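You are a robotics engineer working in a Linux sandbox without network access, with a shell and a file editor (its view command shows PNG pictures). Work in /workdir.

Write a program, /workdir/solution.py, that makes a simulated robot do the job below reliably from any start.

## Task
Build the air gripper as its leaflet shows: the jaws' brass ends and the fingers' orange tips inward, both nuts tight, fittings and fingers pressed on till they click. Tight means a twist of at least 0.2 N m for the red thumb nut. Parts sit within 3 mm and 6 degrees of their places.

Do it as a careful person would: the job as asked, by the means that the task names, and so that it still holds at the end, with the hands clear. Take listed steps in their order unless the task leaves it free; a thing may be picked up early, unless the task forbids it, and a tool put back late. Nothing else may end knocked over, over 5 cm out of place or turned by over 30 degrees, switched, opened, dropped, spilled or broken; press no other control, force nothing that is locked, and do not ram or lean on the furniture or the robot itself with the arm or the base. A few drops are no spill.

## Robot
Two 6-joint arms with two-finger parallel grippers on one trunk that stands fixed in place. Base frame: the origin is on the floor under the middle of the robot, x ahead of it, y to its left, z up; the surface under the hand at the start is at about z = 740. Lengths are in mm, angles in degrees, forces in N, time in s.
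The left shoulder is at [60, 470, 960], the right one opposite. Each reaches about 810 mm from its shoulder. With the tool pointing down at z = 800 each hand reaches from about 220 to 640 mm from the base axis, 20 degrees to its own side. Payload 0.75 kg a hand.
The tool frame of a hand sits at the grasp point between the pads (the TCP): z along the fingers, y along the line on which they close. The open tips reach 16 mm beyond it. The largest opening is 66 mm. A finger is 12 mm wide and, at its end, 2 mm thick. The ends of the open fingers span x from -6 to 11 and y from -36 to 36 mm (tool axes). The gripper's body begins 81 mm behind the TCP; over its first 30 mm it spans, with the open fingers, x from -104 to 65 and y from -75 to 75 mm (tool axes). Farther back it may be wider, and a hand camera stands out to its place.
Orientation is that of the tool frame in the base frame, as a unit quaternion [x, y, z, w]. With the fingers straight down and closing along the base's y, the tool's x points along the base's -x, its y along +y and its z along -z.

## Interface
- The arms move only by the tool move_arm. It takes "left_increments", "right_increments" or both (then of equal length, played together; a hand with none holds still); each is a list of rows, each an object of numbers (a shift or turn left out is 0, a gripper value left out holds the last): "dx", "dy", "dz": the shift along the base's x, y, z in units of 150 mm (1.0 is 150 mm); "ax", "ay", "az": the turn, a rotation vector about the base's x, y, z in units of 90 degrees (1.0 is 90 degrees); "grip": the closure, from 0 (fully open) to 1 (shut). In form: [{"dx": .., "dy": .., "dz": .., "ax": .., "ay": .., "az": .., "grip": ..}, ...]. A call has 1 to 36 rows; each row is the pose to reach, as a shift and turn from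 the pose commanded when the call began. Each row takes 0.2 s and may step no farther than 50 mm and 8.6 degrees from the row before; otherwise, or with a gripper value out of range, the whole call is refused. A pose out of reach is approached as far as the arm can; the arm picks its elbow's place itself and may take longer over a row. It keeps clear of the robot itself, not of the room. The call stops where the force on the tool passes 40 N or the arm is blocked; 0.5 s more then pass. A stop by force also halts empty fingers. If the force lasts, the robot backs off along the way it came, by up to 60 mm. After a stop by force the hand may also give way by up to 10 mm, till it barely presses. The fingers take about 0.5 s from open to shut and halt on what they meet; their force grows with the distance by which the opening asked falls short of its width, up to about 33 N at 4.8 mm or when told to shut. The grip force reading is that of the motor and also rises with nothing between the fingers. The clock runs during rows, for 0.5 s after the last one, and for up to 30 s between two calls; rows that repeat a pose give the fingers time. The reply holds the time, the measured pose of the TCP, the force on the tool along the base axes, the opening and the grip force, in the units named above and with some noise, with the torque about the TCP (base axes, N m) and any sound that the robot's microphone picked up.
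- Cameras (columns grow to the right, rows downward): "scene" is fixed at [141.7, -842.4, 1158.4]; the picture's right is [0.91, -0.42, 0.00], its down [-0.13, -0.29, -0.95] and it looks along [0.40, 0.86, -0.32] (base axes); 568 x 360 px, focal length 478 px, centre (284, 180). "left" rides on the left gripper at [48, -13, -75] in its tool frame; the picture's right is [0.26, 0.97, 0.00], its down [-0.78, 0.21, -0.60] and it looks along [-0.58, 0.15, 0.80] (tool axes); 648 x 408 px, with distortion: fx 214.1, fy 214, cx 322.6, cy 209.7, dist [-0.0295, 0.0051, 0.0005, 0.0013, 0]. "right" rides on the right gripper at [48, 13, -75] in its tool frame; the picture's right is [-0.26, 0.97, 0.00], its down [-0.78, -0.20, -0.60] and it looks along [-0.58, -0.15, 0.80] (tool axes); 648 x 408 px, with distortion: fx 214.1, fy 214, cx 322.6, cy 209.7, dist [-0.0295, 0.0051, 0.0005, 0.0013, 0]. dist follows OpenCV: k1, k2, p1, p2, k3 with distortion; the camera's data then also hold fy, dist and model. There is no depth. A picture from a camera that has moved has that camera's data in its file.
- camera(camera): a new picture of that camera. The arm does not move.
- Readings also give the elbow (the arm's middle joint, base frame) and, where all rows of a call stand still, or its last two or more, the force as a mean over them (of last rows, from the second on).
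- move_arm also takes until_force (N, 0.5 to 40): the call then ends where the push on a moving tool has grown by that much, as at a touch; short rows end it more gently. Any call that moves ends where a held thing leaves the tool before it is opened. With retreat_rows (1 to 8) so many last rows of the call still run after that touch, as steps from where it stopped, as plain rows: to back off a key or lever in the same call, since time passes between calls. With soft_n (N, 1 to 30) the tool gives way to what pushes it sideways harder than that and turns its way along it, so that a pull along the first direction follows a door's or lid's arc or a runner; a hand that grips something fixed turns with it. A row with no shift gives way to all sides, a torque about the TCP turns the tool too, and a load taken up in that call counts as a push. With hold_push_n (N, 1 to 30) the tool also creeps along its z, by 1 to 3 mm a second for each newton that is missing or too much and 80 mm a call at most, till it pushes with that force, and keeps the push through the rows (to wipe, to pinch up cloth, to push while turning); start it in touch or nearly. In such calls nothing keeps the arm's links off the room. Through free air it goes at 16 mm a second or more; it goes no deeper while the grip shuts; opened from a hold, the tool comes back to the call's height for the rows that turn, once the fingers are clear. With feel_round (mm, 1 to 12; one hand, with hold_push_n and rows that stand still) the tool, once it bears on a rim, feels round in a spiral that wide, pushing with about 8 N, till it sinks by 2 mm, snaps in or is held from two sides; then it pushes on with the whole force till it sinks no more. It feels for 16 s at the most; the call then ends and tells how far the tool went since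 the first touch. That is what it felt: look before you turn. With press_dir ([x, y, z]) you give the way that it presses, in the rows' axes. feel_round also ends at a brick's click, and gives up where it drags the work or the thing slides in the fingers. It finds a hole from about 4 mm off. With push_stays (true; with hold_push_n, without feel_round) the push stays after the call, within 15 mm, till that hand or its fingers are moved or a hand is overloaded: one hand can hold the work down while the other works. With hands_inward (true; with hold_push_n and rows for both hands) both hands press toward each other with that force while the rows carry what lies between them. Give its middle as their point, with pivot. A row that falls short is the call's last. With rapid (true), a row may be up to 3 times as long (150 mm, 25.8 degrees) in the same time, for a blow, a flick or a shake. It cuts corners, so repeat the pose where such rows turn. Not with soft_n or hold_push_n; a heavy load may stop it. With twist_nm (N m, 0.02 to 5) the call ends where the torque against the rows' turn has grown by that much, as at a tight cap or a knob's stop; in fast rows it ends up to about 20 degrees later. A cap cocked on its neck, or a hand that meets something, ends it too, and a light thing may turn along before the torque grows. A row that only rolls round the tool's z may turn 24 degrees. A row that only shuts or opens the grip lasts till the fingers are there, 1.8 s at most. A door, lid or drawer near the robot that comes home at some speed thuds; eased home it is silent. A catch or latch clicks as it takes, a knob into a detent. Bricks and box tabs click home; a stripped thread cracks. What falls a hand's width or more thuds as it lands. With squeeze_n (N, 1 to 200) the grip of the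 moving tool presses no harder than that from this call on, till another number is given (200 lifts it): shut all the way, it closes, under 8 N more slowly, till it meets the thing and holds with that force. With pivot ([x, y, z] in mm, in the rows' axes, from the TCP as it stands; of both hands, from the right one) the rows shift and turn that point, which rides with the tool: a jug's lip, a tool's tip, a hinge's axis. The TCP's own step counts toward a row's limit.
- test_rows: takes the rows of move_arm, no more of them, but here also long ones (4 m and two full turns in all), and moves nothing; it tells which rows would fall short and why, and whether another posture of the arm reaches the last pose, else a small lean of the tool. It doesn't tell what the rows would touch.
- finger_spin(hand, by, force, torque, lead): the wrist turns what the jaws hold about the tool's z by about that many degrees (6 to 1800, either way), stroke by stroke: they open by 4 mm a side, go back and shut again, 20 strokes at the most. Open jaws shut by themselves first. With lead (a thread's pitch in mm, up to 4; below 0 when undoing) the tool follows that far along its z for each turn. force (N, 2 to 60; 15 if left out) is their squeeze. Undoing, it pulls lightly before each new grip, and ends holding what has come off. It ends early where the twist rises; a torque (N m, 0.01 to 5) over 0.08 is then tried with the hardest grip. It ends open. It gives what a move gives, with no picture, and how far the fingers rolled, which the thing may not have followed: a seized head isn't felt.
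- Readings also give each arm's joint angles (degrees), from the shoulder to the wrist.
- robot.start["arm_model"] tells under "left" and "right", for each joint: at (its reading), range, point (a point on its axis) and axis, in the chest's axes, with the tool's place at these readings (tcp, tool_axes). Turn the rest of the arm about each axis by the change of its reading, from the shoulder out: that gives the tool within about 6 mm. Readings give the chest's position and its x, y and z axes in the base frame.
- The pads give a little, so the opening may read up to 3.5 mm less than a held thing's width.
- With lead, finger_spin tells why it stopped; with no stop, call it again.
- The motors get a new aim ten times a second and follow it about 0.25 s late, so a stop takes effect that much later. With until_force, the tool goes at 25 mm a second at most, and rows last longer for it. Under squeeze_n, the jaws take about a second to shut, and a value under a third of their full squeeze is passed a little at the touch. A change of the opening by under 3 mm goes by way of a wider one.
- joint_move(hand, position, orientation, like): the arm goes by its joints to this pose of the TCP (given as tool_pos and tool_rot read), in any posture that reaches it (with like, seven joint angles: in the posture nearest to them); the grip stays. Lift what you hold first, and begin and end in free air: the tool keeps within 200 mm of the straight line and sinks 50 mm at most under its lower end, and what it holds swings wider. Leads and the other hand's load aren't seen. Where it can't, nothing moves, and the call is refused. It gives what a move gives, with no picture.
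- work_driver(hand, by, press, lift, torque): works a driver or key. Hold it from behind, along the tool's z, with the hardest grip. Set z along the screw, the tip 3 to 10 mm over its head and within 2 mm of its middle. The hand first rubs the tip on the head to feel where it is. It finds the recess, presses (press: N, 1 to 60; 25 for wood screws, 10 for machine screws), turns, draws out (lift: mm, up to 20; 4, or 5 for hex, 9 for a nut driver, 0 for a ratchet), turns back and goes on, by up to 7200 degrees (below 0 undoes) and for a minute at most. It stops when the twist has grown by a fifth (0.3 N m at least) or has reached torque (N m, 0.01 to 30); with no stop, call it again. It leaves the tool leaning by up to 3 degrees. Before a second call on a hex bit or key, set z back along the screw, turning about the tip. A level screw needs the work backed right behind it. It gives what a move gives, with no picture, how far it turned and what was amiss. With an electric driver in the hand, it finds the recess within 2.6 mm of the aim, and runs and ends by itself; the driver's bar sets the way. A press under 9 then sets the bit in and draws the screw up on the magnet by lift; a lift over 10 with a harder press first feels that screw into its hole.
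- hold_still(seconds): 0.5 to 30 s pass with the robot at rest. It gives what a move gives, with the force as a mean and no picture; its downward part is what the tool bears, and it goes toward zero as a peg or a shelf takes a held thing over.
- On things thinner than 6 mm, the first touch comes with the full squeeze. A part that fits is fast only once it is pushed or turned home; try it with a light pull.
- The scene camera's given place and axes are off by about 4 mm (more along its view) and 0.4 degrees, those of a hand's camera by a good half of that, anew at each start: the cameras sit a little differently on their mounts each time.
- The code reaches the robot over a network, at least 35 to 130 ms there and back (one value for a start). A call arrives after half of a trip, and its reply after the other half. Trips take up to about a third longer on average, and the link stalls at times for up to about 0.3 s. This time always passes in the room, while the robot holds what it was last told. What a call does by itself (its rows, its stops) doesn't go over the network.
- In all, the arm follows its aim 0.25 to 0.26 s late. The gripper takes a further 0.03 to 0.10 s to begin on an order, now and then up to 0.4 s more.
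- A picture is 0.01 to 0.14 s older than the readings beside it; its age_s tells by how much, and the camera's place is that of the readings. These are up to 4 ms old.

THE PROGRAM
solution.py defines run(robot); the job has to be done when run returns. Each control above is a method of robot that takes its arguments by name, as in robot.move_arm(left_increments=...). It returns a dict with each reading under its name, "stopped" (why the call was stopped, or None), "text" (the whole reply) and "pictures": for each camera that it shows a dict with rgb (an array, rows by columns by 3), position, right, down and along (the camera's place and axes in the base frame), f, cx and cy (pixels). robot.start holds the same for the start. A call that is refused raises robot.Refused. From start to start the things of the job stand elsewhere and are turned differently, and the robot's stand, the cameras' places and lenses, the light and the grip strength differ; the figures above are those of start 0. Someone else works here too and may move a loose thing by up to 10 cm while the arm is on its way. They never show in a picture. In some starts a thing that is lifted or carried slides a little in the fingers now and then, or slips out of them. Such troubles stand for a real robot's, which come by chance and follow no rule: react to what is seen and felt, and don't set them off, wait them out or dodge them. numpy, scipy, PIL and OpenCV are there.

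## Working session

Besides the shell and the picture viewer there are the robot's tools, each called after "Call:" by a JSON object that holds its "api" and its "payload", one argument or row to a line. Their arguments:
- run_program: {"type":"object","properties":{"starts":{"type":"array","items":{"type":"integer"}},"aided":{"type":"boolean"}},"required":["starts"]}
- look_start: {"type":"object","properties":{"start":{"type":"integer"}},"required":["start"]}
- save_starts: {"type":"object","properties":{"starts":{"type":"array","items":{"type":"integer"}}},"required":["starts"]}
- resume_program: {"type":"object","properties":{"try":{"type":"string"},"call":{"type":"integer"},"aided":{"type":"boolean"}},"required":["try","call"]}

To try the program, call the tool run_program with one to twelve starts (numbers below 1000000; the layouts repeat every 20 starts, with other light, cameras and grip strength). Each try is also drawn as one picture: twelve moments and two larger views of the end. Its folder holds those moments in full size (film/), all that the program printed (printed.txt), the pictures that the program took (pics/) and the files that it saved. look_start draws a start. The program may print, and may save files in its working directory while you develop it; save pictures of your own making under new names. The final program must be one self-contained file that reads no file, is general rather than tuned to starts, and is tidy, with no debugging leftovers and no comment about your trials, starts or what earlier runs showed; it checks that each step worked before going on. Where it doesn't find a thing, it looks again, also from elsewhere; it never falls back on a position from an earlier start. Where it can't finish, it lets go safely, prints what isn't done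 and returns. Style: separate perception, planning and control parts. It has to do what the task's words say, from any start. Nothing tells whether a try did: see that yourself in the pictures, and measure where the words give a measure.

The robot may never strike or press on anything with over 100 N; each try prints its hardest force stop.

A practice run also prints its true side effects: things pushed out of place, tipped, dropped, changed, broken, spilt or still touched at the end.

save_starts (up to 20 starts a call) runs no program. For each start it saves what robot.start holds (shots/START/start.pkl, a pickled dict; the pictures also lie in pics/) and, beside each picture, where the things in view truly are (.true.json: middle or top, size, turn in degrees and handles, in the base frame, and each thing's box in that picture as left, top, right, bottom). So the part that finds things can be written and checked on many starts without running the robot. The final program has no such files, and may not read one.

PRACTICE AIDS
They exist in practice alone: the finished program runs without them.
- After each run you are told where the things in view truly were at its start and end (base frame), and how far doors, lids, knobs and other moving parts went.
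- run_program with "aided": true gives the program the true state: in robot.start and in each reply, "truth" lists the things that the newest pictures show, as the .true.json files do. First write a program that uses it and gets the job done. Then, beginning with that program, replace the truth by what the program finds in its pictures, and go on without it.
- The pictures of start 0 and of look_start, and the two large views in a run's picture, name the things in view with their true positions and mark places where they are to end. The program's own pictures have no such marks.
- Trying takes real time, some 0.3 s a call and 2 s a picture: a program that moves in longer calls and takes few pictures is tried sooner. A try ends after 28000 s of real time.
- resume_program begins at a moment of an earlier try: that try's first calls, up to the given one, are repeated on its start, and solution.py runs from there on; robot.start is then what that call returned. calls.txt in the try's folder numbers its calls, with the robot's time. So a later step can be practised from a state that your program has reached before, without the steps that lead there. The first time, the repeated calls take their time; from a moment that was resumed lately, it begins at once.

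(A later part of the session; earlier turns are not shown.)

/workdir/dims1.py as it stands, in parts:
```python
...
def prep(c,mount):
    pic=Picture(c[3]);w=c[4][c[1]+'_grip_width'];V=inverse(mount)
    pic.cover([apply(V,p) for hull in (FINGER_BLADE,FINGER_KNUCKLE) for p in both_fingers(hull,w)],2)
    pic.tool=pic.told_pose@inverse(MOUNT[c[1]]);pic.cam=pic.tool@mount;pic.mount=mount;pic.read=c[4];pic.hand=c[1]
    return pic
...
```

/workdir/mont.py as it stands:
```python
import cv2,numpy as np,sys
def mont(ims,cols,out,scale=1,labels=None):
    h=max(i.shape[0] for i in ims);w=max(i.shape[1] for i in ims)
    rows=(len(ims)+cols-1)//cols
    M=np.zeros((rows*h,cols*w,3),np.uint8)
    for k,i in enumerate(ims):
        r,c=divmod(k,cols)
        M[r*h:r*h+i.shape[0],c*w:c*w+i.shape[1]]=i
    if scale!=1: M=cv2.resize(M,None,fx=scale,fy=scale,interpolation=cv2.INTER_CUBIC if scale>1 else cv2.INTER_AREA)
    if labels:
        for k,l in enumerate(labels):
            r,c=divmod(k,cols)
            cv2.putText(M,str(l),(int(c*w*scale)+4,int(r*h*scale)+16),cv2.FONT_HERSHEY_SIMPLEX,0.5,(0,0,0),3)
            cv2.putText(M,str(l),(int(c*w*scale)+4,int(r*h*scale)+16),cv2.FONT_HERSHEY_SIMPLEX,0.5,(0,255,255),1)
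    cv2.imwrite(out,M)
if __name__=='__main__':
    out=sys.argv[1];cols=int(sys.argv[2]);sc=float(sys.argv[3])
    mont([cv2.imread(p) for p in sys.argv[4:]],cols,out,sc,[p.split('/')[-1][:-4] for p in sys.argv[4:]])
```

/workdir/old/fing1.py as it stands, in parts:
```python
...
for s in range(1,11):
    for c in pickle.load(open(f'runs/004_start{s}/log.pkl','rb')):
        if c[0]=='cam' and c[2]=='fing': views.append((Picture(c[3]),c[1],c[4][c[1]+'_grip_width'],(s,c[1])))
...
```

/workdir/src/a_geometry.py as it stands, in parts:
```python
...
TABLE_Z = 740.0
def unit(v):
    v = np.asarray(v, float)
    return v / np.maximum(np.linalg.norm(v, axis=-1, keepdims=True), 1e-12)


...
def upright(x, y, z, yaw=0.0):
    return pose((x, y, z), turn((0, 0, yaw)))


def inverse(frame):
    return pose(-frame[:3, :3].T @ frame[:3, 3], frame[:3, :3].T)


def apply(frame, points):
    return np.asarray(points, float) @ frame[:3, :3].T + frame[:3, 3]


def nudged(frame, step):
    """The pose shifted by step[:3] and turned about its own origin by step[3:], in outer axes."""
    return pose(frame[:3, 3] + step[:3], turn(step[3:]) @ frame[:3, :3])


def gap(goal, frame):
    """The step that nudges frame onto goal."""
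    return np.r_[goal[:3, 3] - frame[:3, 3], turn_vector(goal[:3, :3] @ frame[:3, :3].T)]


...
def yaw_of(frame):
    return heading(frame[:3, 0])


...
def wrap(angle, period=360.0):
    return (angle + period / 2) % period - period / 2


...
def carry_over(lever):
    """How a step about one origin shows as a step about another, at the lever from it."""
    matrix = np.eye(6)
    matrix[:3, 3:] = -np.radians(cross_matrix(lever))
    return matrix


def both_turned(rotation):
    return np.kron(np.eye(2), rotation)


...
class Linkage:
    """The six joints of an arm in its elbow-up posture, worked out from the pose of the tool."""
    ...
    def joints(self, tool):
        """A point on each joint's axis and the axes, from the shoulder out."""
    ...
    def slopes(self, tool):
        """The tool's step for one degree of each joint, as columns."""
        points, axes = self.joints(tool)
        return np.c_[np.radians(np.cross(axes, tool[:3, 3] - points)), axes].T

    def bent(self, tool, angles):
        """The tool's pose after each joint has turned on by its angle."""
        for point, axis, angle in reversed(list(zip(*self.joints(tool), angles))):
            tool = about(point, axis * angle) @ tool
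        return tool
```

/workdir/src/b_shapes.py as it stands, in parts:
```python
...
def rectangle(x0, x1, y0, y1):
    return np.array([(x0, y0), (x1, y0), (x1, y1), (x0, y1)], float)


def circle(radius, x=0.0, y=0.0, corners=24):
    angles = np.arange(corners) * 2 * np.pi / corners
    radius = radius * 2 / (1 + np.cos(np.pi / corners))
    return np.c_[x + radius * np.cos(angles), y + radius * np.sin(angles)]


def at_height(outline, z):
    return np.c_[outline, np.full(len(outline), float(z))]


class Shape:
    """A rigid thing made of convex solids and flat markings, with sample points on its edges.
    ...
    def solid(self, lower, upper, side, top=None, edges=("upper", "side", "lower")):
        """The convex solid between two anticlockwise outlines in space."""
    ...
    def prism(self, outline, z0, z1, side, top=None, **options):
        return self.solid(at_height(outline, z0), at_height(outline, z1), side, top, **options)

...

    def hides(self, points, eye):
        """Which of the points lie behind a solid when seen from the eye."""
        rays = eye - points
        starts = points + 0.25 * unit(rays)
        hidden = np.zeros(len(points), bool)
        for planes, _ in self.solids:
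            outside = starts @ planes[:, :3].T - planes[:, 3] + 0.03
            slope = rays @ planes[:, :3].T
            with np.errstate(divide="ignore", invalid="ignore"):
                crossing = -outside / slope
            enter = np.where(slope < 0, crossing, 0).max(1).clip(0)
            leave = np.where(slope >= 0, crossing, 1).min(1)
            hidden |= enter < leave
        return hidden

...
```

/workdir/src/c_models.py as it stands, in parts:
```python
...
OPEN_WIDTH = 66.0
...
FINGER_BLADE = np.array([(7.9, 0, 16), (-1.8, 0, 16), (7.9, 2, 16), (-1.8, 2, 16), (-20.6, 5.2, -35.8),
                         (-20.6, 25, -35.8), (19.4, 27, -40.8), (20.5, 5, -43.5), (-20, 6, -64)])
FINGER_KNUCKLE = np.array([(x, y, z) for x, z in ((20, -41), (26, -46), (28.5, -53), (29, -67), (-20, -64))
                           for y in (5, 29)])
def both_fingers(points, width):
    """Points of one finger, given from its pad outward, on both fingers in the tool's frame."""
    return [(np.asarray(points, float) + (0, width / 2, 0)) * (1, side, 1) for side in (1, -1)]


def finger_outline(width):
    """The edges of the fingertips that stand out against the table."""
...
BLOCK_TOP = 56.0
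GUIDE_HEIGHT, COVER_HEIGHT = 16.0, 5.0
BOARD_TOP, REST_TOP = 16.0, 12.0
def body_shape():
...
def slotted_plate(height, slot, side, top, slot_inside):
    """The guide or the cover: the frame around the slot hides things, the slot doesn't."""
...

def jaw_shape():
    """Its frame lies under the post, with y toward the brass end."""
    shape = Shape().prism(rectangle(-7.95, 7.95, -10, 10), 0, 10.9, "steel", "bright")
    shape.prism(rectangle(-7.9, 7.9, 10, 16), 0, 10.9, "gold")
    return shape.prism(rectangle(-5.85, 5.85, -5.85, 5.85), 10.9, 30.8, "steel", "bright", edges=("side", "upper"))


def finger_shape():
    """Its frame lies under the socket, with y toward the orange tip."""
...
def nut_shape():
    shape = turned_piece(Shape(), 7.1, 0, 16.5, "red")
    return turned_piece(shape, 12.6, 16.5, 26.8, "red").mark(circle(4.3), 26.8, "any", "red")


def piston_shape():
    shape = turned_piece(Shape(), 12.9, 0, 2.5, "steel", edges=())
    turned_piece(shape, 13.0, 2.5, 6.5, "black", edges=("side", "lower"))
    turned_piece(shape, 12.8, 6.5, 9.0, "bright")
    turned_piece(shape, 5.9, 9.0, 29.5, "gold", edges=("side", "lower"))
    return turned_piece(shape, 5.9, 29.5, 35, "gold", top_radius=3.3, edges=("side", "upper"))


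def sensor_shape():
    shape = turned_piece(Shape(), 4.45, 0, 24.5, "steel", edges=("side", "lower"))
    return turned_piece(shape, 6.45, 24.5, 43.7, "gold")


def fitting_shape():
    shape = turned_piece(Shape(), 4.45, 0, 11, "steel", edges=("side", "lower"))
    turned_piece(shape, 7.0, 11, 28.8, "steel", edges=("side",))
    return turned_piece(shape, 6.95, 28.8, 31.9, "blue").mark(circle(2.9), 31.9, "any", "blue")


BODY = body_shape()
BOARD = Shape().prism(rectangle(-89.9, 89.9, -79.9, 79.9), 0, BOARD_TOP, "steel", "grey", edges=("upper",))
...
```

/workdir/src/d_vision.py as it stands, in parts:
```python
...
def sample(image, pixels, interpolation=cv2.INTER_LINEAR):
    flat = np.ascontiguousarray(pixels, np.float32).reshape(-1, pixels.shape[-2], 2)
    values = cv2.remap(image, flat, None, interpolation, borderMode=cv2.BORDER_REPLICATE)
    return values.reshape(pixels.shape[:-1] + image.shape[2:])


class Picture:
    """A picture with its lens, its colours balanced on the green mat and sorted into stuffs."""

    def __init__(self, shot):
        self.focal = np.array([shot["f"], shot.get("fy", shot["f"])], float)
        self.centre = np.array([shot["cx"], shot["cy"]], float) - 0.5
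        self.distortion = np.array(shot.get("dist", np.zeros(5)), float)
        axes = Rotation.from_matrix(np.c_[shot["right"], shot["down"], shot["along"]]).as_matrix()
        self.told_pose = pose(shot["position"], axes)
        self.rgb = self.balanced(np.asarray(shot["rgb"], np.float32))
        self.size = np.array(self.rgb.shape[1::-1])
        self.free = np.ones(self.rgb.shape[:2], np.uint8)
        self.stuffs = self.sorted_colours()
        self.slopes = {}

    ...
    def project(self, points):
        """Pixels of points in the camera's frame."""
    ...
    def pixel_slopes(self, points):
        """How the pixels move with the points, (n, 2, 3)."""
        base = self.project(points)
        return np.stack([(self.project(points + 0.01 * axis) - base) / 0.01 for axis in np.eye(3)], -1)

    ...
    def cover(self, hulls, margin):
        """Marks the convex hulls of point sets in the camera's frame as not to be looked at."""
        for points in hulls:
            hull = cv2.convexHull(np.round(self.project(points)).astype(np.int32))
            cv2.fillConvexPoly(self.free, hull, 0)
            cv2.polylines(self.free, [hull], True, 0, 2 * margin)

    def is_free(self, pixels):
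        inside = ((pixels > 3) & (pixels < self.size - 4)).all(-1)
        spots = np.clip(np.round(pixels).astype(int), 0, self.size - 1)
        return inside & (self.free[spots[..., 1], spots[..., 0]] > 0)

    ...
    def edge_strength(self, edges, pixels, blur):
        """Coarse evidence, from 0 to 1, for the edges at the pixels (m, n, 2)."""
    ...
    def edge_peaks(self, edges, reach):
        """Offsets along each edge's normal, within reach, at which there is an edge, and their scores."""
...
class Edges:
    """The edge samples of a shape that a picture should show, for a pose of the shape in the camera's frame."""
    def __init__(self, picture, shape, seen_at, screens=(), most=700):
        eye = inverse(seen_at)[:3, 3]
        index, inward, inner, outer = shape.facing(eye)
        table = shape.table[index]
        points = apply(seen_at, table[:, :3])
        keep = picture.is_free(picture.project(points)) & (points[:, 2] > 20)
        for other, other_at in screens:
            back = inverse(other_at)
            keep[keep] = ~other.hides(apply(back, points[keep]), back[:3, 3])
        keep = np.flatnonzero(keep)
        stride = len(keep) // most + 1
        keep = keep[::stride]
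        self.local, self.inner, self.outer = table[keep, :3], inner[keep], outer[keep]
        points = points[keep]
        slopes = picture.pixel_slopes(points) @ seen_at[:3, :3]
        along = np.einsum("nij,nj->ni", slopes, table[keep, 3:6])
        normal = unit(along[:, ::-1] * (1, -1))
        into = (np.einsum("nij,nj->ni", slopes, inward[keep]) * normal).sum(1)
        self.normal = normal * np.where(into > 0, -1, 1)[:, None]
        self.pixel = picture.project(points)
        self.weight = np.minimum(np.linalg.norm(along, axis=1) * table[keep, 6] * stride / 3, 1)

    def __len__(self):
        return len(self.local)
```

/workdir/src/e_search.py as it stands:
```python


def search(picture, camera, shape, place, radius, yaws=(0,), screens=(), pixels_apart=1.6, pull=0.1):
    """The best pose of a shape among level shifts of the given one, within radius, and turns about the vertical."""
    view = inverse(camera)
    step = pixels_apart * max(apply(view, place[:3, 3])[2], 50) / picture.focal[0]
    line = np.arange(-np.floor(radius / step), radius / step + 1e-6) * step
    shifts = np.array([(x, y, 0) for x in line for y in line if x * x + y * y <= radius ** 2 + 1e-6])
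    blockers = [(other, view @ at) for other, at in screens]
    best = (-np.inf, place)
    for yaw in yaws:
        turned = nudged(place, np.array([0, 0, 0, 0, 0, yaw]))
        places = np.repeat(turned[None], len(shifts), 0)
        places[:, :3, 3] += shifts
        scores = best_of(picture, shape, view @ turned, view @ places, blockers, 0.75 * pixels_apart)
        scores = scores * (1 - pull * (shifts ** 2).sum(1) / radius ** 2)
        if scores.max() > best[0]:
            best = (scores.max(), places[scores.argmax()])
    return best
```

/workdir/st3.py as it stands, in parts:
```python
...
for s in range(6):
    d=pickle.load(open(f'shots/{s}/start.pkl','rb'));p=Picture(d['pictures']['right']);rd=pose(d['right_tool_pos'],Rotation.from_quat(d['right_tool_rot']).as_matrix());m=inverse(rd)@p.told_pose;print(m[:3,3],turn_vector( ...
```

View /workdir/v/a.png

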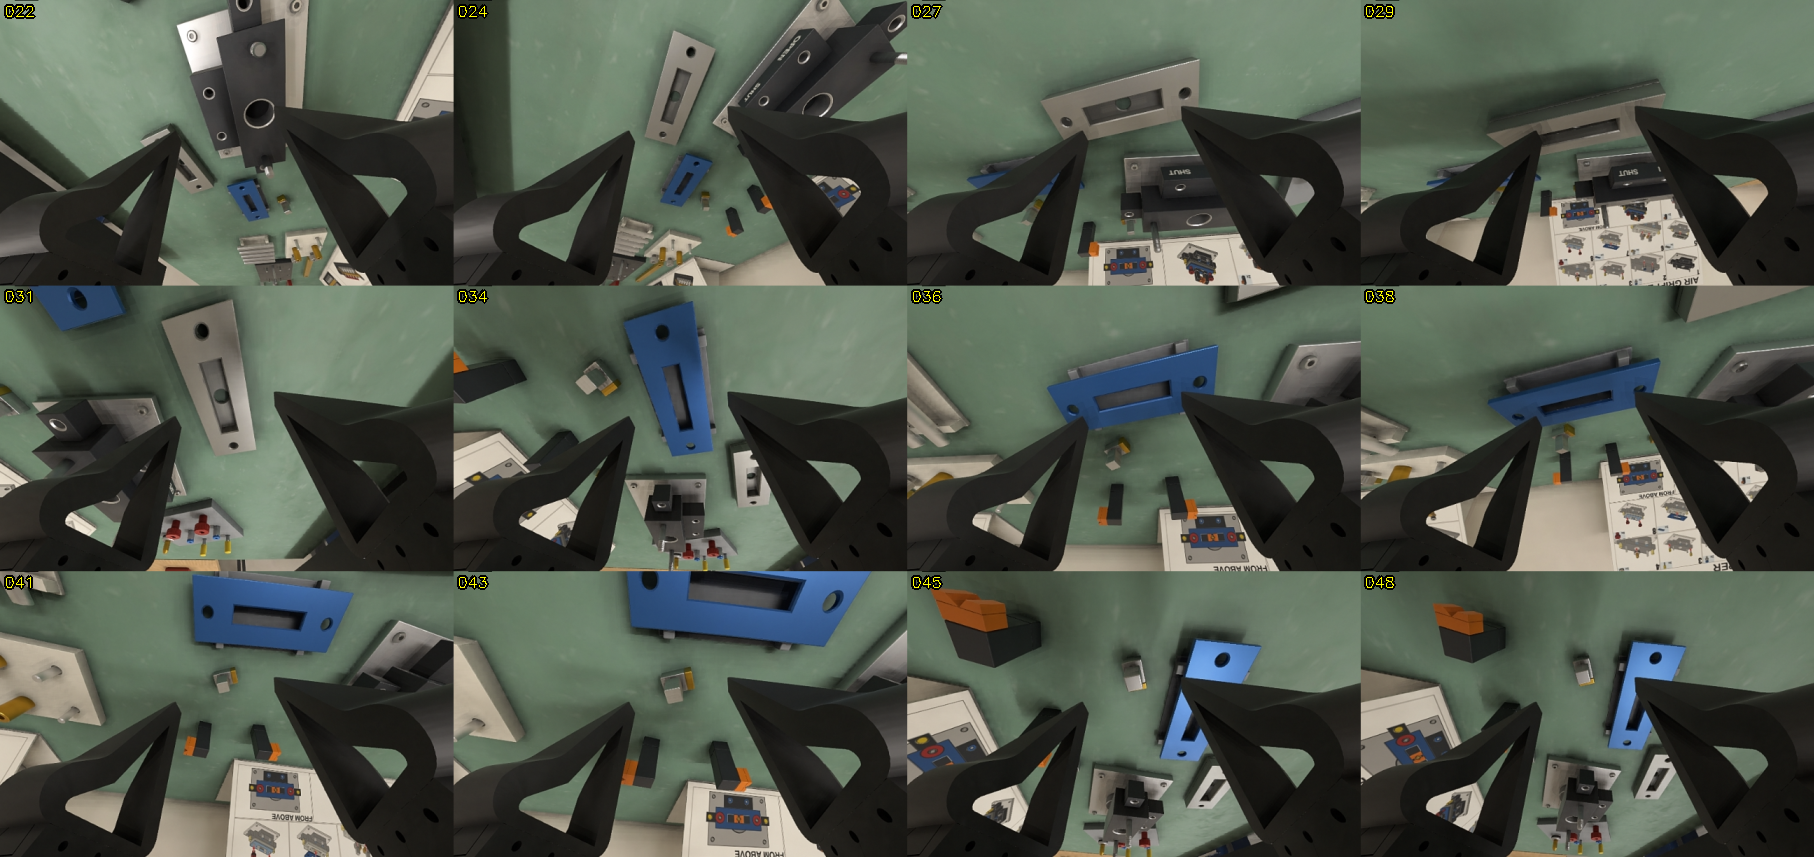

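```bash
cd /workdir && rm src/e_search.py && python3 - <<'E'
s=open('src/d_vision.py').read()
s=s.replace('''        self.weight = np.minimum(np.linalg.norm(along, axis=1) * table[keep, 6] * stride / 3, 1)

    def __len__(self):
        return len(self.local)
''','''        self.weight = np.minimum(np.linalg.norm(along, axis=1) * table[keep, 6] * stride / 3, 1)

    def __len__(self):
        return len(self.local)

    def motion(self, picture, seen_at):
        """How far each edge lies from its first place, along its normal, and how that grows with a step."""
        points = apply(seen_at, self.local)
        slope = np.einsum("ni,nij->nj", self.normal, picture.pixel_slopes(points))
        lever = np.radians(np.cross(points - seen_at[:3, 3], slope))
        return ((picture.project(points) - self.pixel) * self.normal).sum(1), np.c_[slope, lever]
''')
s=s.replace('''        keep = np.flatnonzero(keep)
''','''        self.share = keep.sum() / max(len(keep), 1)
        keep = np.flatnonzero(keep)
''')
s=s.replace('''        for other, other_at in screens:
            back = inverse(other_at)
''','''        for other, other_at in screens:
            back = inverse(other_at)
''')
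s+='''

def search(picture, shape, seen_at, covariance, screens=(), most=2000):
    """The score and the pose, among those that the covariance allows, at which the edges are best met."""
    edges = Edges(picture, shape, seen_at, screens, most=220)
    if len(edges) < 6:
        return 0.0, seen_at
    root = np.linalg.cholesky(covariance + 1e-6 * np.eye(6))
    motion = edges.motion(picture, seen_at)[1] @ root
    values, vectors = np.linalg.eigh(motion.T @ motion / len(edges))
    pixels_per_sigma = np.sqrt(2 * values.clip(1e-9))
    apart = 1.5
    while np.prod(2 * (2.6 * pixels_per_sigma // apart) + 1) > most:
        apart *= 1.15
    counts = 2.6 * pixels_per_sigma // apart
    grid = np.array(list(itertools.product(*(np.arange(-n, n + 1) for n in counts)))) * apart / pixels_per_sigma
    grid = grid[(grid ** 2).sum(1) < 10]
    directions = root @ vectors
    steps = grid @ directions.T
    rotations = Rotation.from_rotvec(steps[:, 3:], degrees=True).as_matrix() @ seen_at[:3, :3]
    pixels = picture.project(edges.local @ rotations.transpose(0, 2, 1) + (seen_at[:3, 3] + steps[:, :3])[:, None])
    blur = 1.1 * 1.5 ** round(np.log(apart / 1.5) / np.log(1.5))
    strength = np.where(picture.is_free(pixels), picture.edge_strength(edges, pixels, blur), 0.12)
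    scores = strength @ edges.weight / (edges.weight.sum() + 2) * (1 - 0.012 * (grid ** 2).sum(1))
    best = nudged(seen_at, steps[scores.argmax()])
    if apart < 2:
        return scores.max(), best
    narrow = directions * np.minimum(0.45 * apart / pixels_per_sigma, 1)
    return search(picture, shape, best, narrow @ narrow.T, screens, most)


class Match:
    """A shape's pose in the camera's frame, refined from a start on the picture's edges under a prior.

    support is the share of the expected edges that were found, share is how much of the shape is in view.
    """

    def __init__(self, picture, shape, prior, covariance, start, screens=(), reaches=(3, 2, 1.5), noise=0.8):
        self.pose, self.support, self.expected, self.share = start, 0.0, 0.0, 0.0
        stiffness = np.linalg.inv(covariance + 1e-6 * np.eye(6))
        for reach in reaches:
            edges = Edges(picture, shape, self.pose, screens)
            if len(edges) < 6:
                self.support = 0.0
                return
            offsets, scores = picture.edge_peaks(edges, reach)
            for width in (0.7 * reach, 0.5 * reach, 0.4 * reach):
                moved, rows = edges.motion(picture, self.pose)
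                merits = scores * np.exp(-0.5 * ((offsets - moved) / width) ** 2)
                chosen = merits.argmax(0), np.arange(len(edges))
                weight = merits[chosen] * edges.weight
                self.information = (rows.T * weight) @ rows / noise ** 2
                pull = rows.T @ (weight * (offsets[chosen] - moved)) / noise ** 2
                step = np.linalg.solve(self.information + stiffness, pull + stiffness @ gap(prior, self.pose))
                self.pose = nudged(self.pose, step)
            self.pull = pull - self.information @ step
            self.expected, self.share = edges.weight.sum(), edges.share
            self.support = weight.sum() / (self.expected + 1)
        self.covariance = np.linalg.inv(self.information + stiffness)
        self.floor = self.model_error(picture, apply(self.pose, edges.local), weight + 1e-6)

    def model_error(self, picture, points, weight):
        """The covariance of what blur and the shape's own errors add, however many edges are seen."""
        middle = weight @ points / weight.sum()
        radius = np.sqrt(weight @ ((points - middle) ** 2).sum(1) / weight.sum()) + 1
        distance = np.linalg.norm(middle)
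        error = 0.1 + 0.15 * distance / picture.focal[0]
        floor = np.zeros((6, 6))
        floor[:3, :3] = error ** 2 * (np.eye(3) + np.outer(middle, middle) / radius ** 2)
        floor[3:, 3:] = (0.3 + np.degrees(1.5 * error / radius)) ** 2 * np.eye(3)
        carry = carry_over(self.pose[:3, 3] - middle)
        return carry @ floor @ carry.T
'''
open('src/d_vision.py','w').write(s)

s=open('src/b_shapes.py').read()
s=s.replace('''    def hides(self, points, eye):
        """Which of the points lie behind a solid when seen from the eye."""
''','''    def corners(self):
        return np.concatenate([corners for _, corners in self.solids])

    def hides(self, points, eye):
        """Which of the points lie behind a solid when seen from the eye."""
''')
open('src/b_shapes.py','w').write(s)

s=open('src/c_models.py').read()
s=s[:s.index('BODY = body_shape()')]
s=s.replace('''def jaw_shape():''','''def board_shape():
    return Shape().prism(rectangle(-89.9, 89.9, -79.9, 79.9), 0, BOARD_TOP, "steel", "grey", edges=("upper",))


def leaflet_shape():
    """The lower part of the leaning card. Its frame lies under the front edge, with x toward its back."""
    lower, upper = rectangle(0, 3, -210, 210), rectangle(140, 143, -210, 210)
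    return Shape().solid(at_height(lower, 0), at_height(upper, 200), "bright", edges=("lower", "side"))


def jaw_shape():''')
s+='''class Kind:
    """A sort of thing.

    keys are patches by which it is noticed: stuff, place on the thing and size. turns are the turns
    about its own z that leave it as it was; a round thing has all of them.
    """

    def __init__(self, name, shape, keys, turns=(0,), fixed=False, level=0.0):
        self.name, self.shape, self.keys, self.fixed, self.level = name, shape, keys, fixed, level
        self.round = turns is None
        self.turns = tuple(range(-180, 180, 15)) if self.round else turns
        self.corners = shape.corners()
        low, high = self.corners.min(0), self.corners.max(0)
        self.middle, self.radius, self.height = (low + high) / 2, np.linalg.norm(high - low) / 2, high[2]


KINDS = {kind.name: kind for kind in (
    Kind("body", body_shape(), [("black", (0, 0, BLOCK_TOP), (48, 132))], fixed=True),
    Kind("board", board_shape(), [("grey", (0, 0, BOARD_TOP), (180, 160))], fixed=True),
    Kind("leaflet", leaflet_shape(), [("bright", (12, 0, 15), (36, 420))]),
    Kind("guide", slotted_plate(GUIDE_HEIGHT, (8.66, 34.6), "steel", "grey", "steel"),
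         [("grey", (0, 0, GUIDE_HEIGHT), (48, 132))], turns=(0, 180)),
    Kind("cover", slotted_plate(COVER_HEIGHT, (7.7, 32.1), "blue", "blue", "any"),
         [("blue", (0, 0, COVER_HEIGHT), (48, 132))], turns=(0, 180), level=REST_TOP),
    Kind("finger", finger_shape(), [("orange", (0, 15, 46), (14, 14))]),
    Kind("nut", nut_shape(), [("red", (0, 0, 22), (24, 24))], turns=None),
    Kind("sensor", sensor_shape(), [("gold", (0, 0, 36), (14, 14))], turns=None),
    Kind("fitting", fitting_shape(), [("blue", (0, 0, 31), (12, 12))], turns=None),
    Kind("piston", piston_shape(), [("gold", (0, 0, 24), (14, 14))], turns=None),
    Kind("jaw", jaw_shape(), [("gold", (0, 13, 7), (10, 10)), ("grey", (0, 0, 28), (12, 12))]),
)}
PAIRS = ("fitting", "sensor", "jaw", "nut", "finger")
NESTS = {"fitting": [(-60, 0, 5), (0, 0, 5)], "nut": [(-60, -55, 16), (0, -55, 16)],
         "sensor": [(-60, 55, 4), (0, 55, 4)], "piston": [(60, 0, 16)]}
'''
open('src/c_models.py','w').write(s)
E
cat > src/e_filter.py <<'E'


# ======================================================================================
# Perception: one Kalman filter for the errors of the arms and the poses of the things
# ======================================================================================

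STATE_SIZE = 150


class Linked:
    """A pose that depends on the filter's state, with the slope of its step against that state."""

    def __init__(self, frame, slope=None):
        self.pose = frame
        self.slope = np.zeros((6, STATE_SIZE)) if slope is None else slope

    def __matmul__(self, other):
        frame = self.pose @ other.pose
        carried = carry_over(frame[:3, 3] - self.pose[:3, 3]) @ self.slope
        return Linked(frame, carried + both_turned(self.pose[:3, :3]) @ other.slope)

    def seen_from(self, viewer):
        carried = carry_over(self.pose[:3, 3] - viewer.pose[:3, 3]) @ viewer.slope
        return Linked(inverse(viewer.pose) @ self.pose, both_turned(viewer.pose[:3, :3].T) @ (self.slope - carried))


def spread_matrix(sigmas, rotation=np.eye(3)):
    """The covariance of a step whose parts have these sigmas along the axes of the rotation."""
    root = both_turned(rotation) * np.asarray(sigmas, float)
    return root @ root.T


class Unknown:
    """A piece of the filter's state: a pose or a row of numbers."""

    def __init__(self, value, span):
        self.value, self.span = value, span

    def shift(self, step):
        self.value = nudged(self.value, step) if self.value.ndim == 2 else self.value + step

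    def linked(self):
        return Linked(self.value, np.eye(STATE_SIZE)[self.span])


class Filter:
    def __init__(self):
        self.covariance = np.zeros((STATE_SIZE, STATE_SIZE))
        self.unknowns = []

    def add(self, value, sigmas):
        first = self.unknowns[-1].span.stop if self.unknowns else 0
        self.unknowns.append(Unknown(value, slice(first, first + len(sigmas))))
        self.loosen(self.unknowns[-1], np.diag(np.square(sigmas)))
        return self.unknowns[-1]

    def loosen(self, unknown, covariance):
        self.covariance[unknown.span, unknown.span] += covariance

    def assign(self, unknown, linked, covariance):
        """Makes a pose of the state equal to a linked pose, give or take the covariance."""
        unknown.value = linked.pose
        rows = linked.slope @ self.covariance
        own = rows @ linked.slope.T
        self.covariance[unknown.span] = rows
        self.covariance[:, unknown.span] = rows.T
        self.covariance[unknown.span, unknown.span] = own + covariance

    def fade(self, unknown, kept, sigmas):
        """Keeps a share of some numbers and lets the rest of them be new."""
        unknown.value = kept * unknown.value
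        self.covariance[unknown.span] *= kept
        self.covariance[:, unknown.span] *= kept
        self.loosen(unknown, (1 - kept ** 2) * np.diag(np.square(sigmas)))

    def spread(self, linked):
        return linked.slope @ self.covariance @ linked.slope.T

    def update(self, linked, information, pull, floor):
        """Takes in a measurement of the linked pose's step, given in information form plus a noise floor."""
        shared = self.covariance @ linked.slope.T
        gain = shared @ np.linalg.inv(np.eye(6) + information @ (linked.slope @ shared + floor))
        change = gain @ pull
        self.covariance -= gain @ information @ shared.T
        self.covariance = (self.covariance + self.covariance.T) / 2
        for unknown in self.unknowns:
            unknown.shift(change[unknown.span])


class Hand:
    """Where a hand and its camera truly are for a pose that the motors read."""

    DRIFT = (0.7, 0.7, 0.7, 0.25, 0.25, 0.25)

    def __init__(self, start, side, estimator):
        self.side, self.filter = side, estimator
        self.linkage = Linkage(start, side)
        self.read = read_pose(start, side)
        self.width = start[f"{side}_grip_width"]
        self.told_mount = inverse(self.read) @ told_pose(start["pictures"][side])
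        self.mount = estimator.add(self.told_mount, (2.5, 2.5, 3.0, 0.25, 0.25, 0.25))
        self.joints = estimator.add(np.zeros(6), (1.0, 1.0, 1.5, 2.0, 2.5, 2.5))
        self.base = estimator.add(np.zeros(3), (2.0, 2.0, 3.0))
        self.drift = estimator.add(np.zeros(6), self.DRIFT)
        self.calibrations = 0

    def move_to(self, read):
        """The error that the joints' offsets don't explain changes with the way travelled."""
        step = gap(read, self.read)
        way = np.linalg.norm(step[:3]) / 300 + np.linalg.norm(step[3:]) / 70
        self.filter.fade(self.drift, np.exp(-way), self.DRIFT)
        self.read = read

    def true_for(self, read):
        return nudged(self.linkage.bent(read, self.joints.value), self.drift.value + np.r_[self.base.value, 0, 0, 0])

    def read_for(self, true):
        read = true
        for _ in range(4):
            read = nudged(read, gap(true, self.true_for(read)))
        return read

    def tool(self):
        linked = Linked(self.true_for(self.read))
        linked.slope[:, self.joints.span] = self.linkage.slopes(self.read)
        linked.slope[:3, self.base.span] = np.eye(3)
        linked.slope[:, self.drift.span] = np.eye(6)
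        return linked

    def camera(self):
        return self.tool() @ self.mount.linked()


def read_pose(reply, side):
    return pose(reply[f"{side}_tool_pos"], Rotation.from_quat(reply[f"{side}_tool_rot"]).as_matrix())
E
python3 - <<'E'
s=open('/workdir/src/d_vision.py').read()
s=s.replace('''        axes = Rotation.from_matrix(np.c_[shot["right"], shot["down"], shot["along"]]).as_matrix()
        self.told_pose = pose(shot["position"], axes)
''','')
s=s.replace('''class Picture:''','''def told_pose(shot):
    return pose(shot["position"], Rotation.from_matrix(np.c_[shot["right"], shot["down"], shot["along"]]).as_matrix())


class Picture:''')
open('/workdir/src/d_vision.py','w').write(s)
E
cat > src/f_world.py <<'E'


# ======================================================================================
# Perception: the things on the table
# ======================================================================================

GOOD_SUPPORT = 0.3
MAP_CELL = 2.0
MAP_X, MAP_Y = np.arange(230, 830, MAP_CELL), np.arange(-480, 330, MAP_CELL)


class Thing:
    """One thing. Its place is in the base frame, or in the tool's frame while a hand holds it."""

    def __init__(self, kind, estimator):
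        self.kind = kind
        self.place = estimator.add(np.eye(4), np.zeros(6))
        self.holder = None
        self.known = False
        self.seat = None
        self.misses = 0
        self.support = 0.0

    def linked(self):
        return self.holder.tool() @ self.place.linked() if self.holder else self.place.linked()

    @property
    def pose(self):
        return self.linked().pose if self.holder else self.place.value

    def slack(self, scale=1.0):
        """How it may have shifted unnoticed."""
        if self.holder:
            return spread_matrix(scale * np.array([1.0, 0.3, 1.5, 1.5, 3.0, 0.0 if self.kind.round else 1.5]))
        swivel = 0.0 if self.kind.round else 40 / self.kind.radius
        return spread_matrix(scale * np.array([1.2, 1.2, 0.1, 0.02, 0.02, swivel]))


class View:
    """A picture of a hand's camera, without what the hand's own fingers hide."""

    def __init__(self, shot, hand):
        self.hand, self.picture = hand, Picture(shot)
        hand.move_to(told_pose(shot) @ inverse(hand.told_mount))
        self.seen = set()

    def mask_fingers(self):
        to_camera = inverse(self.hand.mount.value)
        hulls = [apply(to_camera, points) for hull in (FINGER_BLADE, FINGER_KNUCKLE)
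                 for points in both_fingers(hull, self.hand.width)]
        self.picture.cover(hulls, 2)

    def from_above(self, image, z):
        """The image as it lies on the level z."""
        grid = np.stack(np.broadcast_arrays(MAP_X[:, None], MAP_Y[None, :], z), -1)
        points = apply(inverse(self.hand.camera().pose), grid)
        pixels = self.picture.project(points)
        usable = self.picture.is_free(pixels) & (points[..., 2] > 0.45 * np.linalg.norm(points, axis=-1))
        return sample(image, pixels) * usable


def patches(top_view, size, count):
    """The places, with their yaws, where a map holds patches of that size."""
    width, length = size
    reach = int(0.5 * np.hypot(width, length) / MAP_CELL) + 6
    x, y = np.meshgrid(*[np.arange(-reach, reach + 1) * MAP_CELL] * 2, indexing="ij")
    yaws = np.arange(-90, 90, 360 / reach) if max(size) > 40 else np.zeros(1)
    responses = []
    for yaw in np.radians(yaws):
        outside = np.maximum(np.abs(x * np.cos(yaw) + y * np.sin(yaw)) - width / 2,
                             np.abs(y * np.cos(yaw) - x * np.sin(yaw)) - length / 2)
        inside, ring = outside <= 0, (outside > 3) & (outside < 11)
        kernel = (inside / inside.sum() - 0.8 * ring / ring.sum()).astype(np.float32)
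        responses.append(cv2.filter2D(top_view.astype(np.float32), -1, kernel, borderType=cv2.BORDER_CONSTANT))
    best, turned = np.max(responses, 0), np.argmax(responses, 0)
    peaks = np.argwhere((best == ndimage.maximum_filter(best, max(7, int(min(size) / MAP_CELL)))) & (best > 0.12))
    peaks = sorted(peaks, key=lambda peak: -best[tuple(peak)])[:count]
    return [(MAP_X[i], MAP_Y[j], yaws[turned[i, j]]) for i, j in peaks]


class World:
    """What is known of the hands and the things, kept up to date from pictures."""

    def __init__(self, start):
        self.filter = Filter()
        self.hands = {side: Hand(start, side, self.filter) for side in ("left", "right")}
        self.things = [Thing(kind, self.filter) for name, kind in KINDS.items() for _ in range(1 + (name in PAIRS))]

    def all(self, name):
        return [thing for thing in self.things if thing.kind.name == name]

    def one(self, name):
        return self.all(name)[0]

    def known(self, *but):
        return [thing for thing in self.things if thing.known and thing not in but]

    def take_in(self, shot, side):
        """Updates everything that a picture shows, and returns the view."""
        view = View(shot, self.hands[side])
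        self.calibrate(view)
        view.mask_fingers()
        for thing in sorted(self.known(), key=lambda thing: thing.holder is None):
            if thing.holder in (None, view.hand):
                self.observe(view, thing)
        return view

    def calibrate(self, view):
        """Finds how the camera sits on its mount from the edges of the open fingers."""
        hand = view.hand
        if hand.calibrations >= 5 or hand.width < OPEN_WIDTH - 2:
            return
        seen, shape = Linked(np.eye(4)).seen_from(hand.mount.linked()), finger_outline(hand.width)
        covariance = self.filter.spread(seen) + spread_matrix((0.5, 0.5, 0.5, 0.05, 0.05, 0.05))
        start = search(view.picture, shape, seen.pose, covariance, most=4000)[1]
        match = Match(view.picture, shape, seen.pose, covariance, start, noise=0.5)
        if match.support > 0.45:
            self.absorb(seen, match)
            hand.calibrations += 1

    def absorb(self, seen, match):
        step = gap(match.pose, seen.pose)
        self.filter.update(seen, match.information, match.pull + match.information @ step,
                           match.floor + np.diag(np.square(0.05 * step)))

    def screens(self, camera, kind, place, *but):
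        """The other things that may stand between the camera and a thing of that kind, in the camera's frame."""
        back = inverse(camera)
        middle = apply(back @ place, kind.middle)
        found = []
        for other in self.known(*but):
            at = back @ other.pose
            centre = apply(at, other.kind.middle)
            share = np.clip(centre @ middle / (middle @ middle), 0, 1)
            if np.linalg.norm(centre - share * middle) < other.kind.radius + kind.radius:
                found.append((other.kind.shape, at))
        return found

    def match(self, view, thing, scale):
        """Fits a thing near where it is believed to be; returns its linked pose in the camera too."""
        camera = view.hand.camera()
        seen = thing.linked().seen_from(camera)
        axes = thing.holder.tool().pose[:3, :3] if thing.holder else np.eye(3)
        into_camera = both_turned(camera.pose[:3, :3].T @ axes)
        covariance = self.filter.spread(seen) + into_camera @ thing.slack(scale) @ into_camera.T
        screens = self.screens(camera.pose, thing.kind, thing.pose, thing)
        start = search(view.picture, thing.kind.shape, seen.pose, covariance, screens)[1]
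        return seen, Match(view.picture, thing.kind.shape, seen.pose, covariance, start, screens)

    def observe(self, view, thing, scale=1.0):
        """Looks for a thing where it should be and learns from it. Tells whether it was there."""
        seen, match = self.match(view, thing, scale)
        if match.support < GOOD_SUPPORT:
            thing.misses += match.share > 0.6 and match.expected > 25
            return False
        step = gap(match.pose, seen.pose)
        if step @ np.linalg.solve(self.filter.spread(seen) + match.covariance + match.floor, step) > 12:
            if thing.kind.fixed:
                self.filter.loosen(view.hand.drift, spread_matrix(Hand.DRIFT))
            else:
                self.filter.loosen(thing.place, thing.slack(scale))
        self.absorb(seen, match)
        thing.misses, thing.support = 0, match.support
        view.seen.add(thing)
        return True

    def unexplained(self, view):
        """A mask of the picture without the known things, except for the board that others stand on."""
        mask = np.ones(view.picture.free.shape, np.float32)
        back = inverse(view.hand.camera().pose)
        for thing in self.known(self.one("board")):
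            for _, corners in thing.kind.shape.solids:
                points = apply(back @ thing.pose, corners)
                if points[:, 2].min() > 5:
                    hull = cv2.convexHull(np.round(view.picture.project(points)).astype(np.int32))
                    cv2.fillConvexPoly(mask, hull, 0)
                    cv2.polylines(mask, [hull], True, 0, 3)
        return mask

    def guesses(self, view, kind):
        """Groups of poses, one group for each patch of the picture that might belong to such a thing."""
        mask = self.unexplained(view)
        for stuff, spot, size in kind.keys:
            top_view = view.from_above(view.picture.stuff(stuff) * mask, TABLE_Z + kind.level + spot[2])
            for x, y, yaw in patches(top_view, size, 3 if max(size) > 40 else 5):
                if max(size) > 40:
                    yaws = [yaw, yaw + 180][:3 - len(kind.turns)]
                else:
                    yaws = [0] if kind.round else range(0, 360, 20)
                yield [upright(x, y, TABLE_Z + kind.level + spot[2], yaw) @ pose(np.negative(spot)) for yaw in yaws]

    def trial(self, view, kind, places):
        """The best match among some rough poses, as (support, pose in the base frame)."""
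        camera = view.hand.camera()
        shift, swivel = 2.5 + 0.04 * kind.radius, 0.0 if kind.round else 4.0 if kind.radius > 40 else 6.0
        rough = spread_matrix((shift, shift, 0.5, 0.1, 0.1, swivel), camera.pose[:3, :3].T)
        screens = self.screens(camera.pose, kind, places[0])
        starts = []
        for place in places:
            seen = Linked(place).seen_from(camera)
            covariance = self.filter.spread(seen)
            keep_depth = np.outer(*[np.r_[unit(seen.pose[:3, 3]), 0, 0, 0]] * 2)
            keep_depth[3:, 3:] = np.eye(3)
            covariance = rough + keep_depth @ covariance @ keep_depth
            starts.append((*search(view.picture, kind.shape, seen.pose, covariance, screens, 700), covariance))
        starts.sort(key=lambda start: -start[0])
        matches = [Match(view.picture, kind.shape, start, covariance, start, screens) for _, start, covariance in starts[:3]]
        best = max(matches, key=lambda match: match.support)
        return best.support * (best.share > 0.45), best

    def find(self, view, name):
        """Looks all over the picture for the things of a kind whose places aren't known."""
        missing = [thing for thing in self.all(name) if not thing.known]
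        if not missing:
            return
        kind = KINDS[name]
        trials = [(*self.trial(view, kind, places), places) for places in self.guesses(view, kind)]
        camera = view.hand.camera().pose
        for support, match, places in sorted(trials, key=lambda trial: -trial[0]):
            if not missing or support < GOOD_SUPPORT + 0.05:
                break
            place = camera @ match.pose
            if any(np.linalg.norm(place[:2, 3] - other.pose[:2, 3]) < 12 for other in self.known()):
                continue
            self.admit(view, missing.pop(0), match, places[0][2, 3])

    def admit(self, view, thing, match, level):
        """Enters a thing that was just found, standing on the given level."""
        camera = view.hand.camera().pose
        place = camera @ match.pose
        eye, ray = camera[:3, 3], place[:3, 3] - camera[:3, 3]
        place = upright(*(eye + ray * (level - eye[2]) / ray[2]), yaw_of(place))
        swivel = 0.0 if thing.kind.round else 15.0
        self.filter.assign(thing.place, Linked(place), spread_matrix((30, 30, 0.2, 0.05, 0.05, swivel)))
        self.absorb(thing.linked().seen_from(view.hand.camera()), match)
        thing.known, thing.misses = True, 0
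        thing.known = self.observe(view, thing)

    def fill_nests(self, view):
        """Enters the small parts at their nests in the board, which is turned so that their colours agree."""
        board = self.one("board")
        nests = [(KINDS[name], nest) for name, places in NESTS.items() for nest in places]

        def agreement(place):
            back = inverse(view.hand.camera().pose) @ place
            pixels = view.picture.project(apply(back, [np.add(nest, kind.keys[0][1]) for kind, nest in nests]))
            return sum(sample(cv2.blur(view.picture.stuff(kind.keys[0][0]), (7, 7)), pixel[None])[0]
                       for (kind, _), pixel in zip(nests, pixels))

        half_turn = upright(0, 0, 0, 180)
        if agreement(board.pose @ half_turn) > agreement(board.pose):
            self.filter.assign(board.place, board.linked() @ Linked(half_turn), np.zeros((6, 6)))
        for name, places in NESTS.items():
            for thing, nest in zip(self.all(name), places):
                self.filter.assign(thing.place, board.linked() @ Linked(pose(nest)), spread_matrix((0.5, 0.5, 0.3, 0.3, 0.3, 0)))
                thing.known = True
        for name in NESTS:
            for thing in self.all(name):
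                self.observe(view, thing)
E
cat > dev.py <<'E'
import pickle,glob,sys,os,json,time,itertools
import numpy as np,cv2
from mont import mont
np.set_printoptions(precision=2,suppress=True,linewidth=170)
for _f in sorted(glob.glob('/workdir/src/*.py')):
    exec(compile(open(_f).read(),_f,'exec'),globals())
def draw(pic,items,scale=2,box=None,masked=True,focus=None):
    """items: (shape, pose in camera frame)"""
    im=np.clip(255*(np.clip(pic.rgb,0,None)/255.)**0.8,0,255).astype(np.uint8)[:,:,::-1].copy()
    if masked: im[pic.free==0]=(im[pic.free==0]*0.7+np.array([40,0,0])).astype(np.uint8)
    E=[Edges(pic,s,T,[o for j,o in enumerate(items) if j!=i],most=3000) for i,(s,T) in enumerate(items)]
    if box is None: box=(0,0,*pic.size)
    if isinstance(box,(int,float)):
        c=pic.project(focus) if focus is not None else pic.size/2
        c=np.clip(c,box,pic.size-box).astype(int); box=(c[0]-box,c[1]-box,c[0]+box,c[1]+box)
    x0,y0,x1,y1=[int(b) for b in box]
    im=cv2.resize(im[y0:y1,x0:x1],None,fx=scale,fy=scale,interpolation=cv2.INTER_CUBIC)
    for e in E:
        if not len(e): continue
        off,sc=pic.edge_peaks(e,1.5); m=(sc*np.exp(-.5*(off/.6)**2)).max(0)
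        for p,q in zip(e.pixel,m):
            cv2.circle(im,(int((p[0]-x0+.5)*scale*16-8),int((p[1]-y0+.5)*scale*16-8)),12,(0,255,0) if q>.3 else (255,0,255),-1,cv2.LINE_AA,4)
    return im
def show(world,view,scale=1,box=None,focus=None):
    back=inverse(view.hand.camera().pose)
    f=apply(back@focus.pose,focus.kind.middle) if focus is not None else None
    return draw(view.picture,[(t.kind.shape,back@t.pose) for t in world.known()],scale,box,focus=f)
NAMES={'gripper piston':'piston','jaw guide':'guide','blue cover plate':'cover','sliding jaw':'jaw','yellow sensor':'sensor','gripper finger':'finger','air fitting':'fitting','red thumb nut':'nut','kit board':'board'}
def truth_poses(things):
    out=[]
    for t in things:
        n=NAMES.get(t['name'])
        if n:
            T=upright(*t['centre'][:2],t['foot_top_z'][0],t['yaw']+90-180*(n in('jaw','finger')))
            out.append((n,T@pose((0,-{'jaw':3,'finger':5.7}.get(n,0),0))))
    return out
def truth_of(s):
    th={}
    for f in glob.glob(f'/workdir/shots/{s%20}/pics/*.true.json'):
        for t in json.load(open(f))['things']: th[(t['name'],tuple(t['centre']))]=t
    return truth_poses(th.values())
def versus(thing,truth):
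    c=[T for n,T in truth if n==thing.kind.name]
    if not c: return np.r_[thing.pose[:3,3],yaw_of(thing.pose)]
    T=min(c,key=lambda T:np.linalg.norm(T[:3,3]-thing.pose[:3,3]))
    return np.r_[thing.pose[:3,3]-T[:3,3],0 if thing.kind.round else wrap(yaw_of(thing.pose)-yaw_of(T),360/len(thing.kind.turns))]
E
cat > t1.py <<'E'
from dev import *
ims=[]
for s in map(int,sys.argv[1:]):
    st=pickle.load(open(f'shots/{s}/start.pkl','rb'));L=[l for l in pickle.load(open(f'runs/004_start{s}/log.pkl','rb')) if l[0]=='cam' and l[2]!='fing']
    W=World(st);tr=truth_of(s);t0=time.time()
    for _,h,tag,shot,rd in L:
        W.hands[h].width=rd[h+'_grip_width'];t=time.time();v=W.take_in(shot,h);t1=time.time()
        before=set(W.known())
        if h=='left':
            if not W.one('board').known:
                W.find(v,'board')
                if W.one('board').known: W.fill_nests(v)
        else:
            for n in ('body','leaflet','guide','cover')+(('finger','jaw') if tag=='loose' else ()): W.find(v,n)
        if len(sys.argv)<4: print(h,tag,round(t1-t,2),round(time.time()-t1,2),W.hands[h].calibrations,' '.join(f"{'*' if t not in before else ''}{t.kind.name}:{t.support:.2f}" for t in W.things if t in v.seen),'| miss',[t.kind.name for t in W.known() if t.misses])
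        ims.append(show(W,v))
    print(s,round(time.time()-t0,1),'; '.join(f"{t.kind.name} {versus(t,tr).round(0).astype(int) if t.known else 'NONE'} {t.support:.2f}".replace('  ',' ') for t in W.things))
    print(W.hands['right'].joints.value,W.hands['left'].joints.value,gap(W.hands['right'].mount.value,W.hands['right'].told_mount))
mont(ims[:8],3,'v/a.png')
E
python3 t1.py 1
```

```text
left kit 0.34 1.63 1 *board:0.73 *nut:0.58 *nut:0.55 *sensor:0.54 *sensor:0.57 *fitting:0.56 *fitting:0.45 *piston:0.40 | miss []
left kit 0.58 0.0 2 board:0.71 nut:0.44 nut:0.55 sensor:0.39 sensor:0.57 fitting:0.51 fitting:0.43 piston:0.37 | miss []
right body 0.78 4.39 1 *body:0.59 board:0.76 *guide:0.57 nut:0.44 nut:0.62 fitting:0.56 piston:0.43 | miss []
right body 0.41 2.76 2 body:0.59 board:0.83 guide:0.46 *cover:0.46 | miss []
right loose 0.46 6.36 3 body:0.58 board:0.74 guide:0.72 cover:0.46 *finger:0.47 *finger:0.44 *jaw:0.43 | miss []
right loose 0.57 4.81 4 body:0.70 guide:0.44 cover:0.59 finger:0.35 finger:0.42 jaw:0.46 *jaw:0.51 | miss []
right loose 0.56 2.3 5 body:0.72 *leaflet:0.35 cover:0.65 finger:0.39 finger:0.55 jaw:0.46 jaw:0.45 | miss []
1 27.1 body [ 522 -127 740  -1] 0.72; board [ 0 -8 0 -1] 0.74; leaflet [814 -88 740 -1] 0.35; guide [-7 -5 0 -1] 0.44; cover [-7 -8 0 -1] 0.65; finger [ -6 -22  0 179] 0.39; finger [ -9  0  0 179] 0.55; nut [-1 -7 0 0] 0.44; nut [ 0 -7 0 0] 0.62; sensor [ 1 -7 0 0] 0.39; sensor [ 1 -8 0 0] 0.57; fitting [ 0 -7 0 0] 0.51; fitting [ 1 -7 0 0] 0.56; piston [ 1 -8 0 0] 0.43; jaw [ -5 -14  0 179] 0.46; jaw [ -4 -4  0 179] 0.45
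[-0.73  0.26 -0.28 -0.48  3.04 -0.77] [-1.2   0.34 -0.48 -0.05 -1.29  0.23] [-0.14  0.66  2.29 -0.03 -0.03  0.11]
```

```bash
cd /workdir && sed -i "s/t\['yaw'\]+90-180\*(n in('jaw','finger'))/t['yaw']+90/" dev.py
```

```text
(no output)
```

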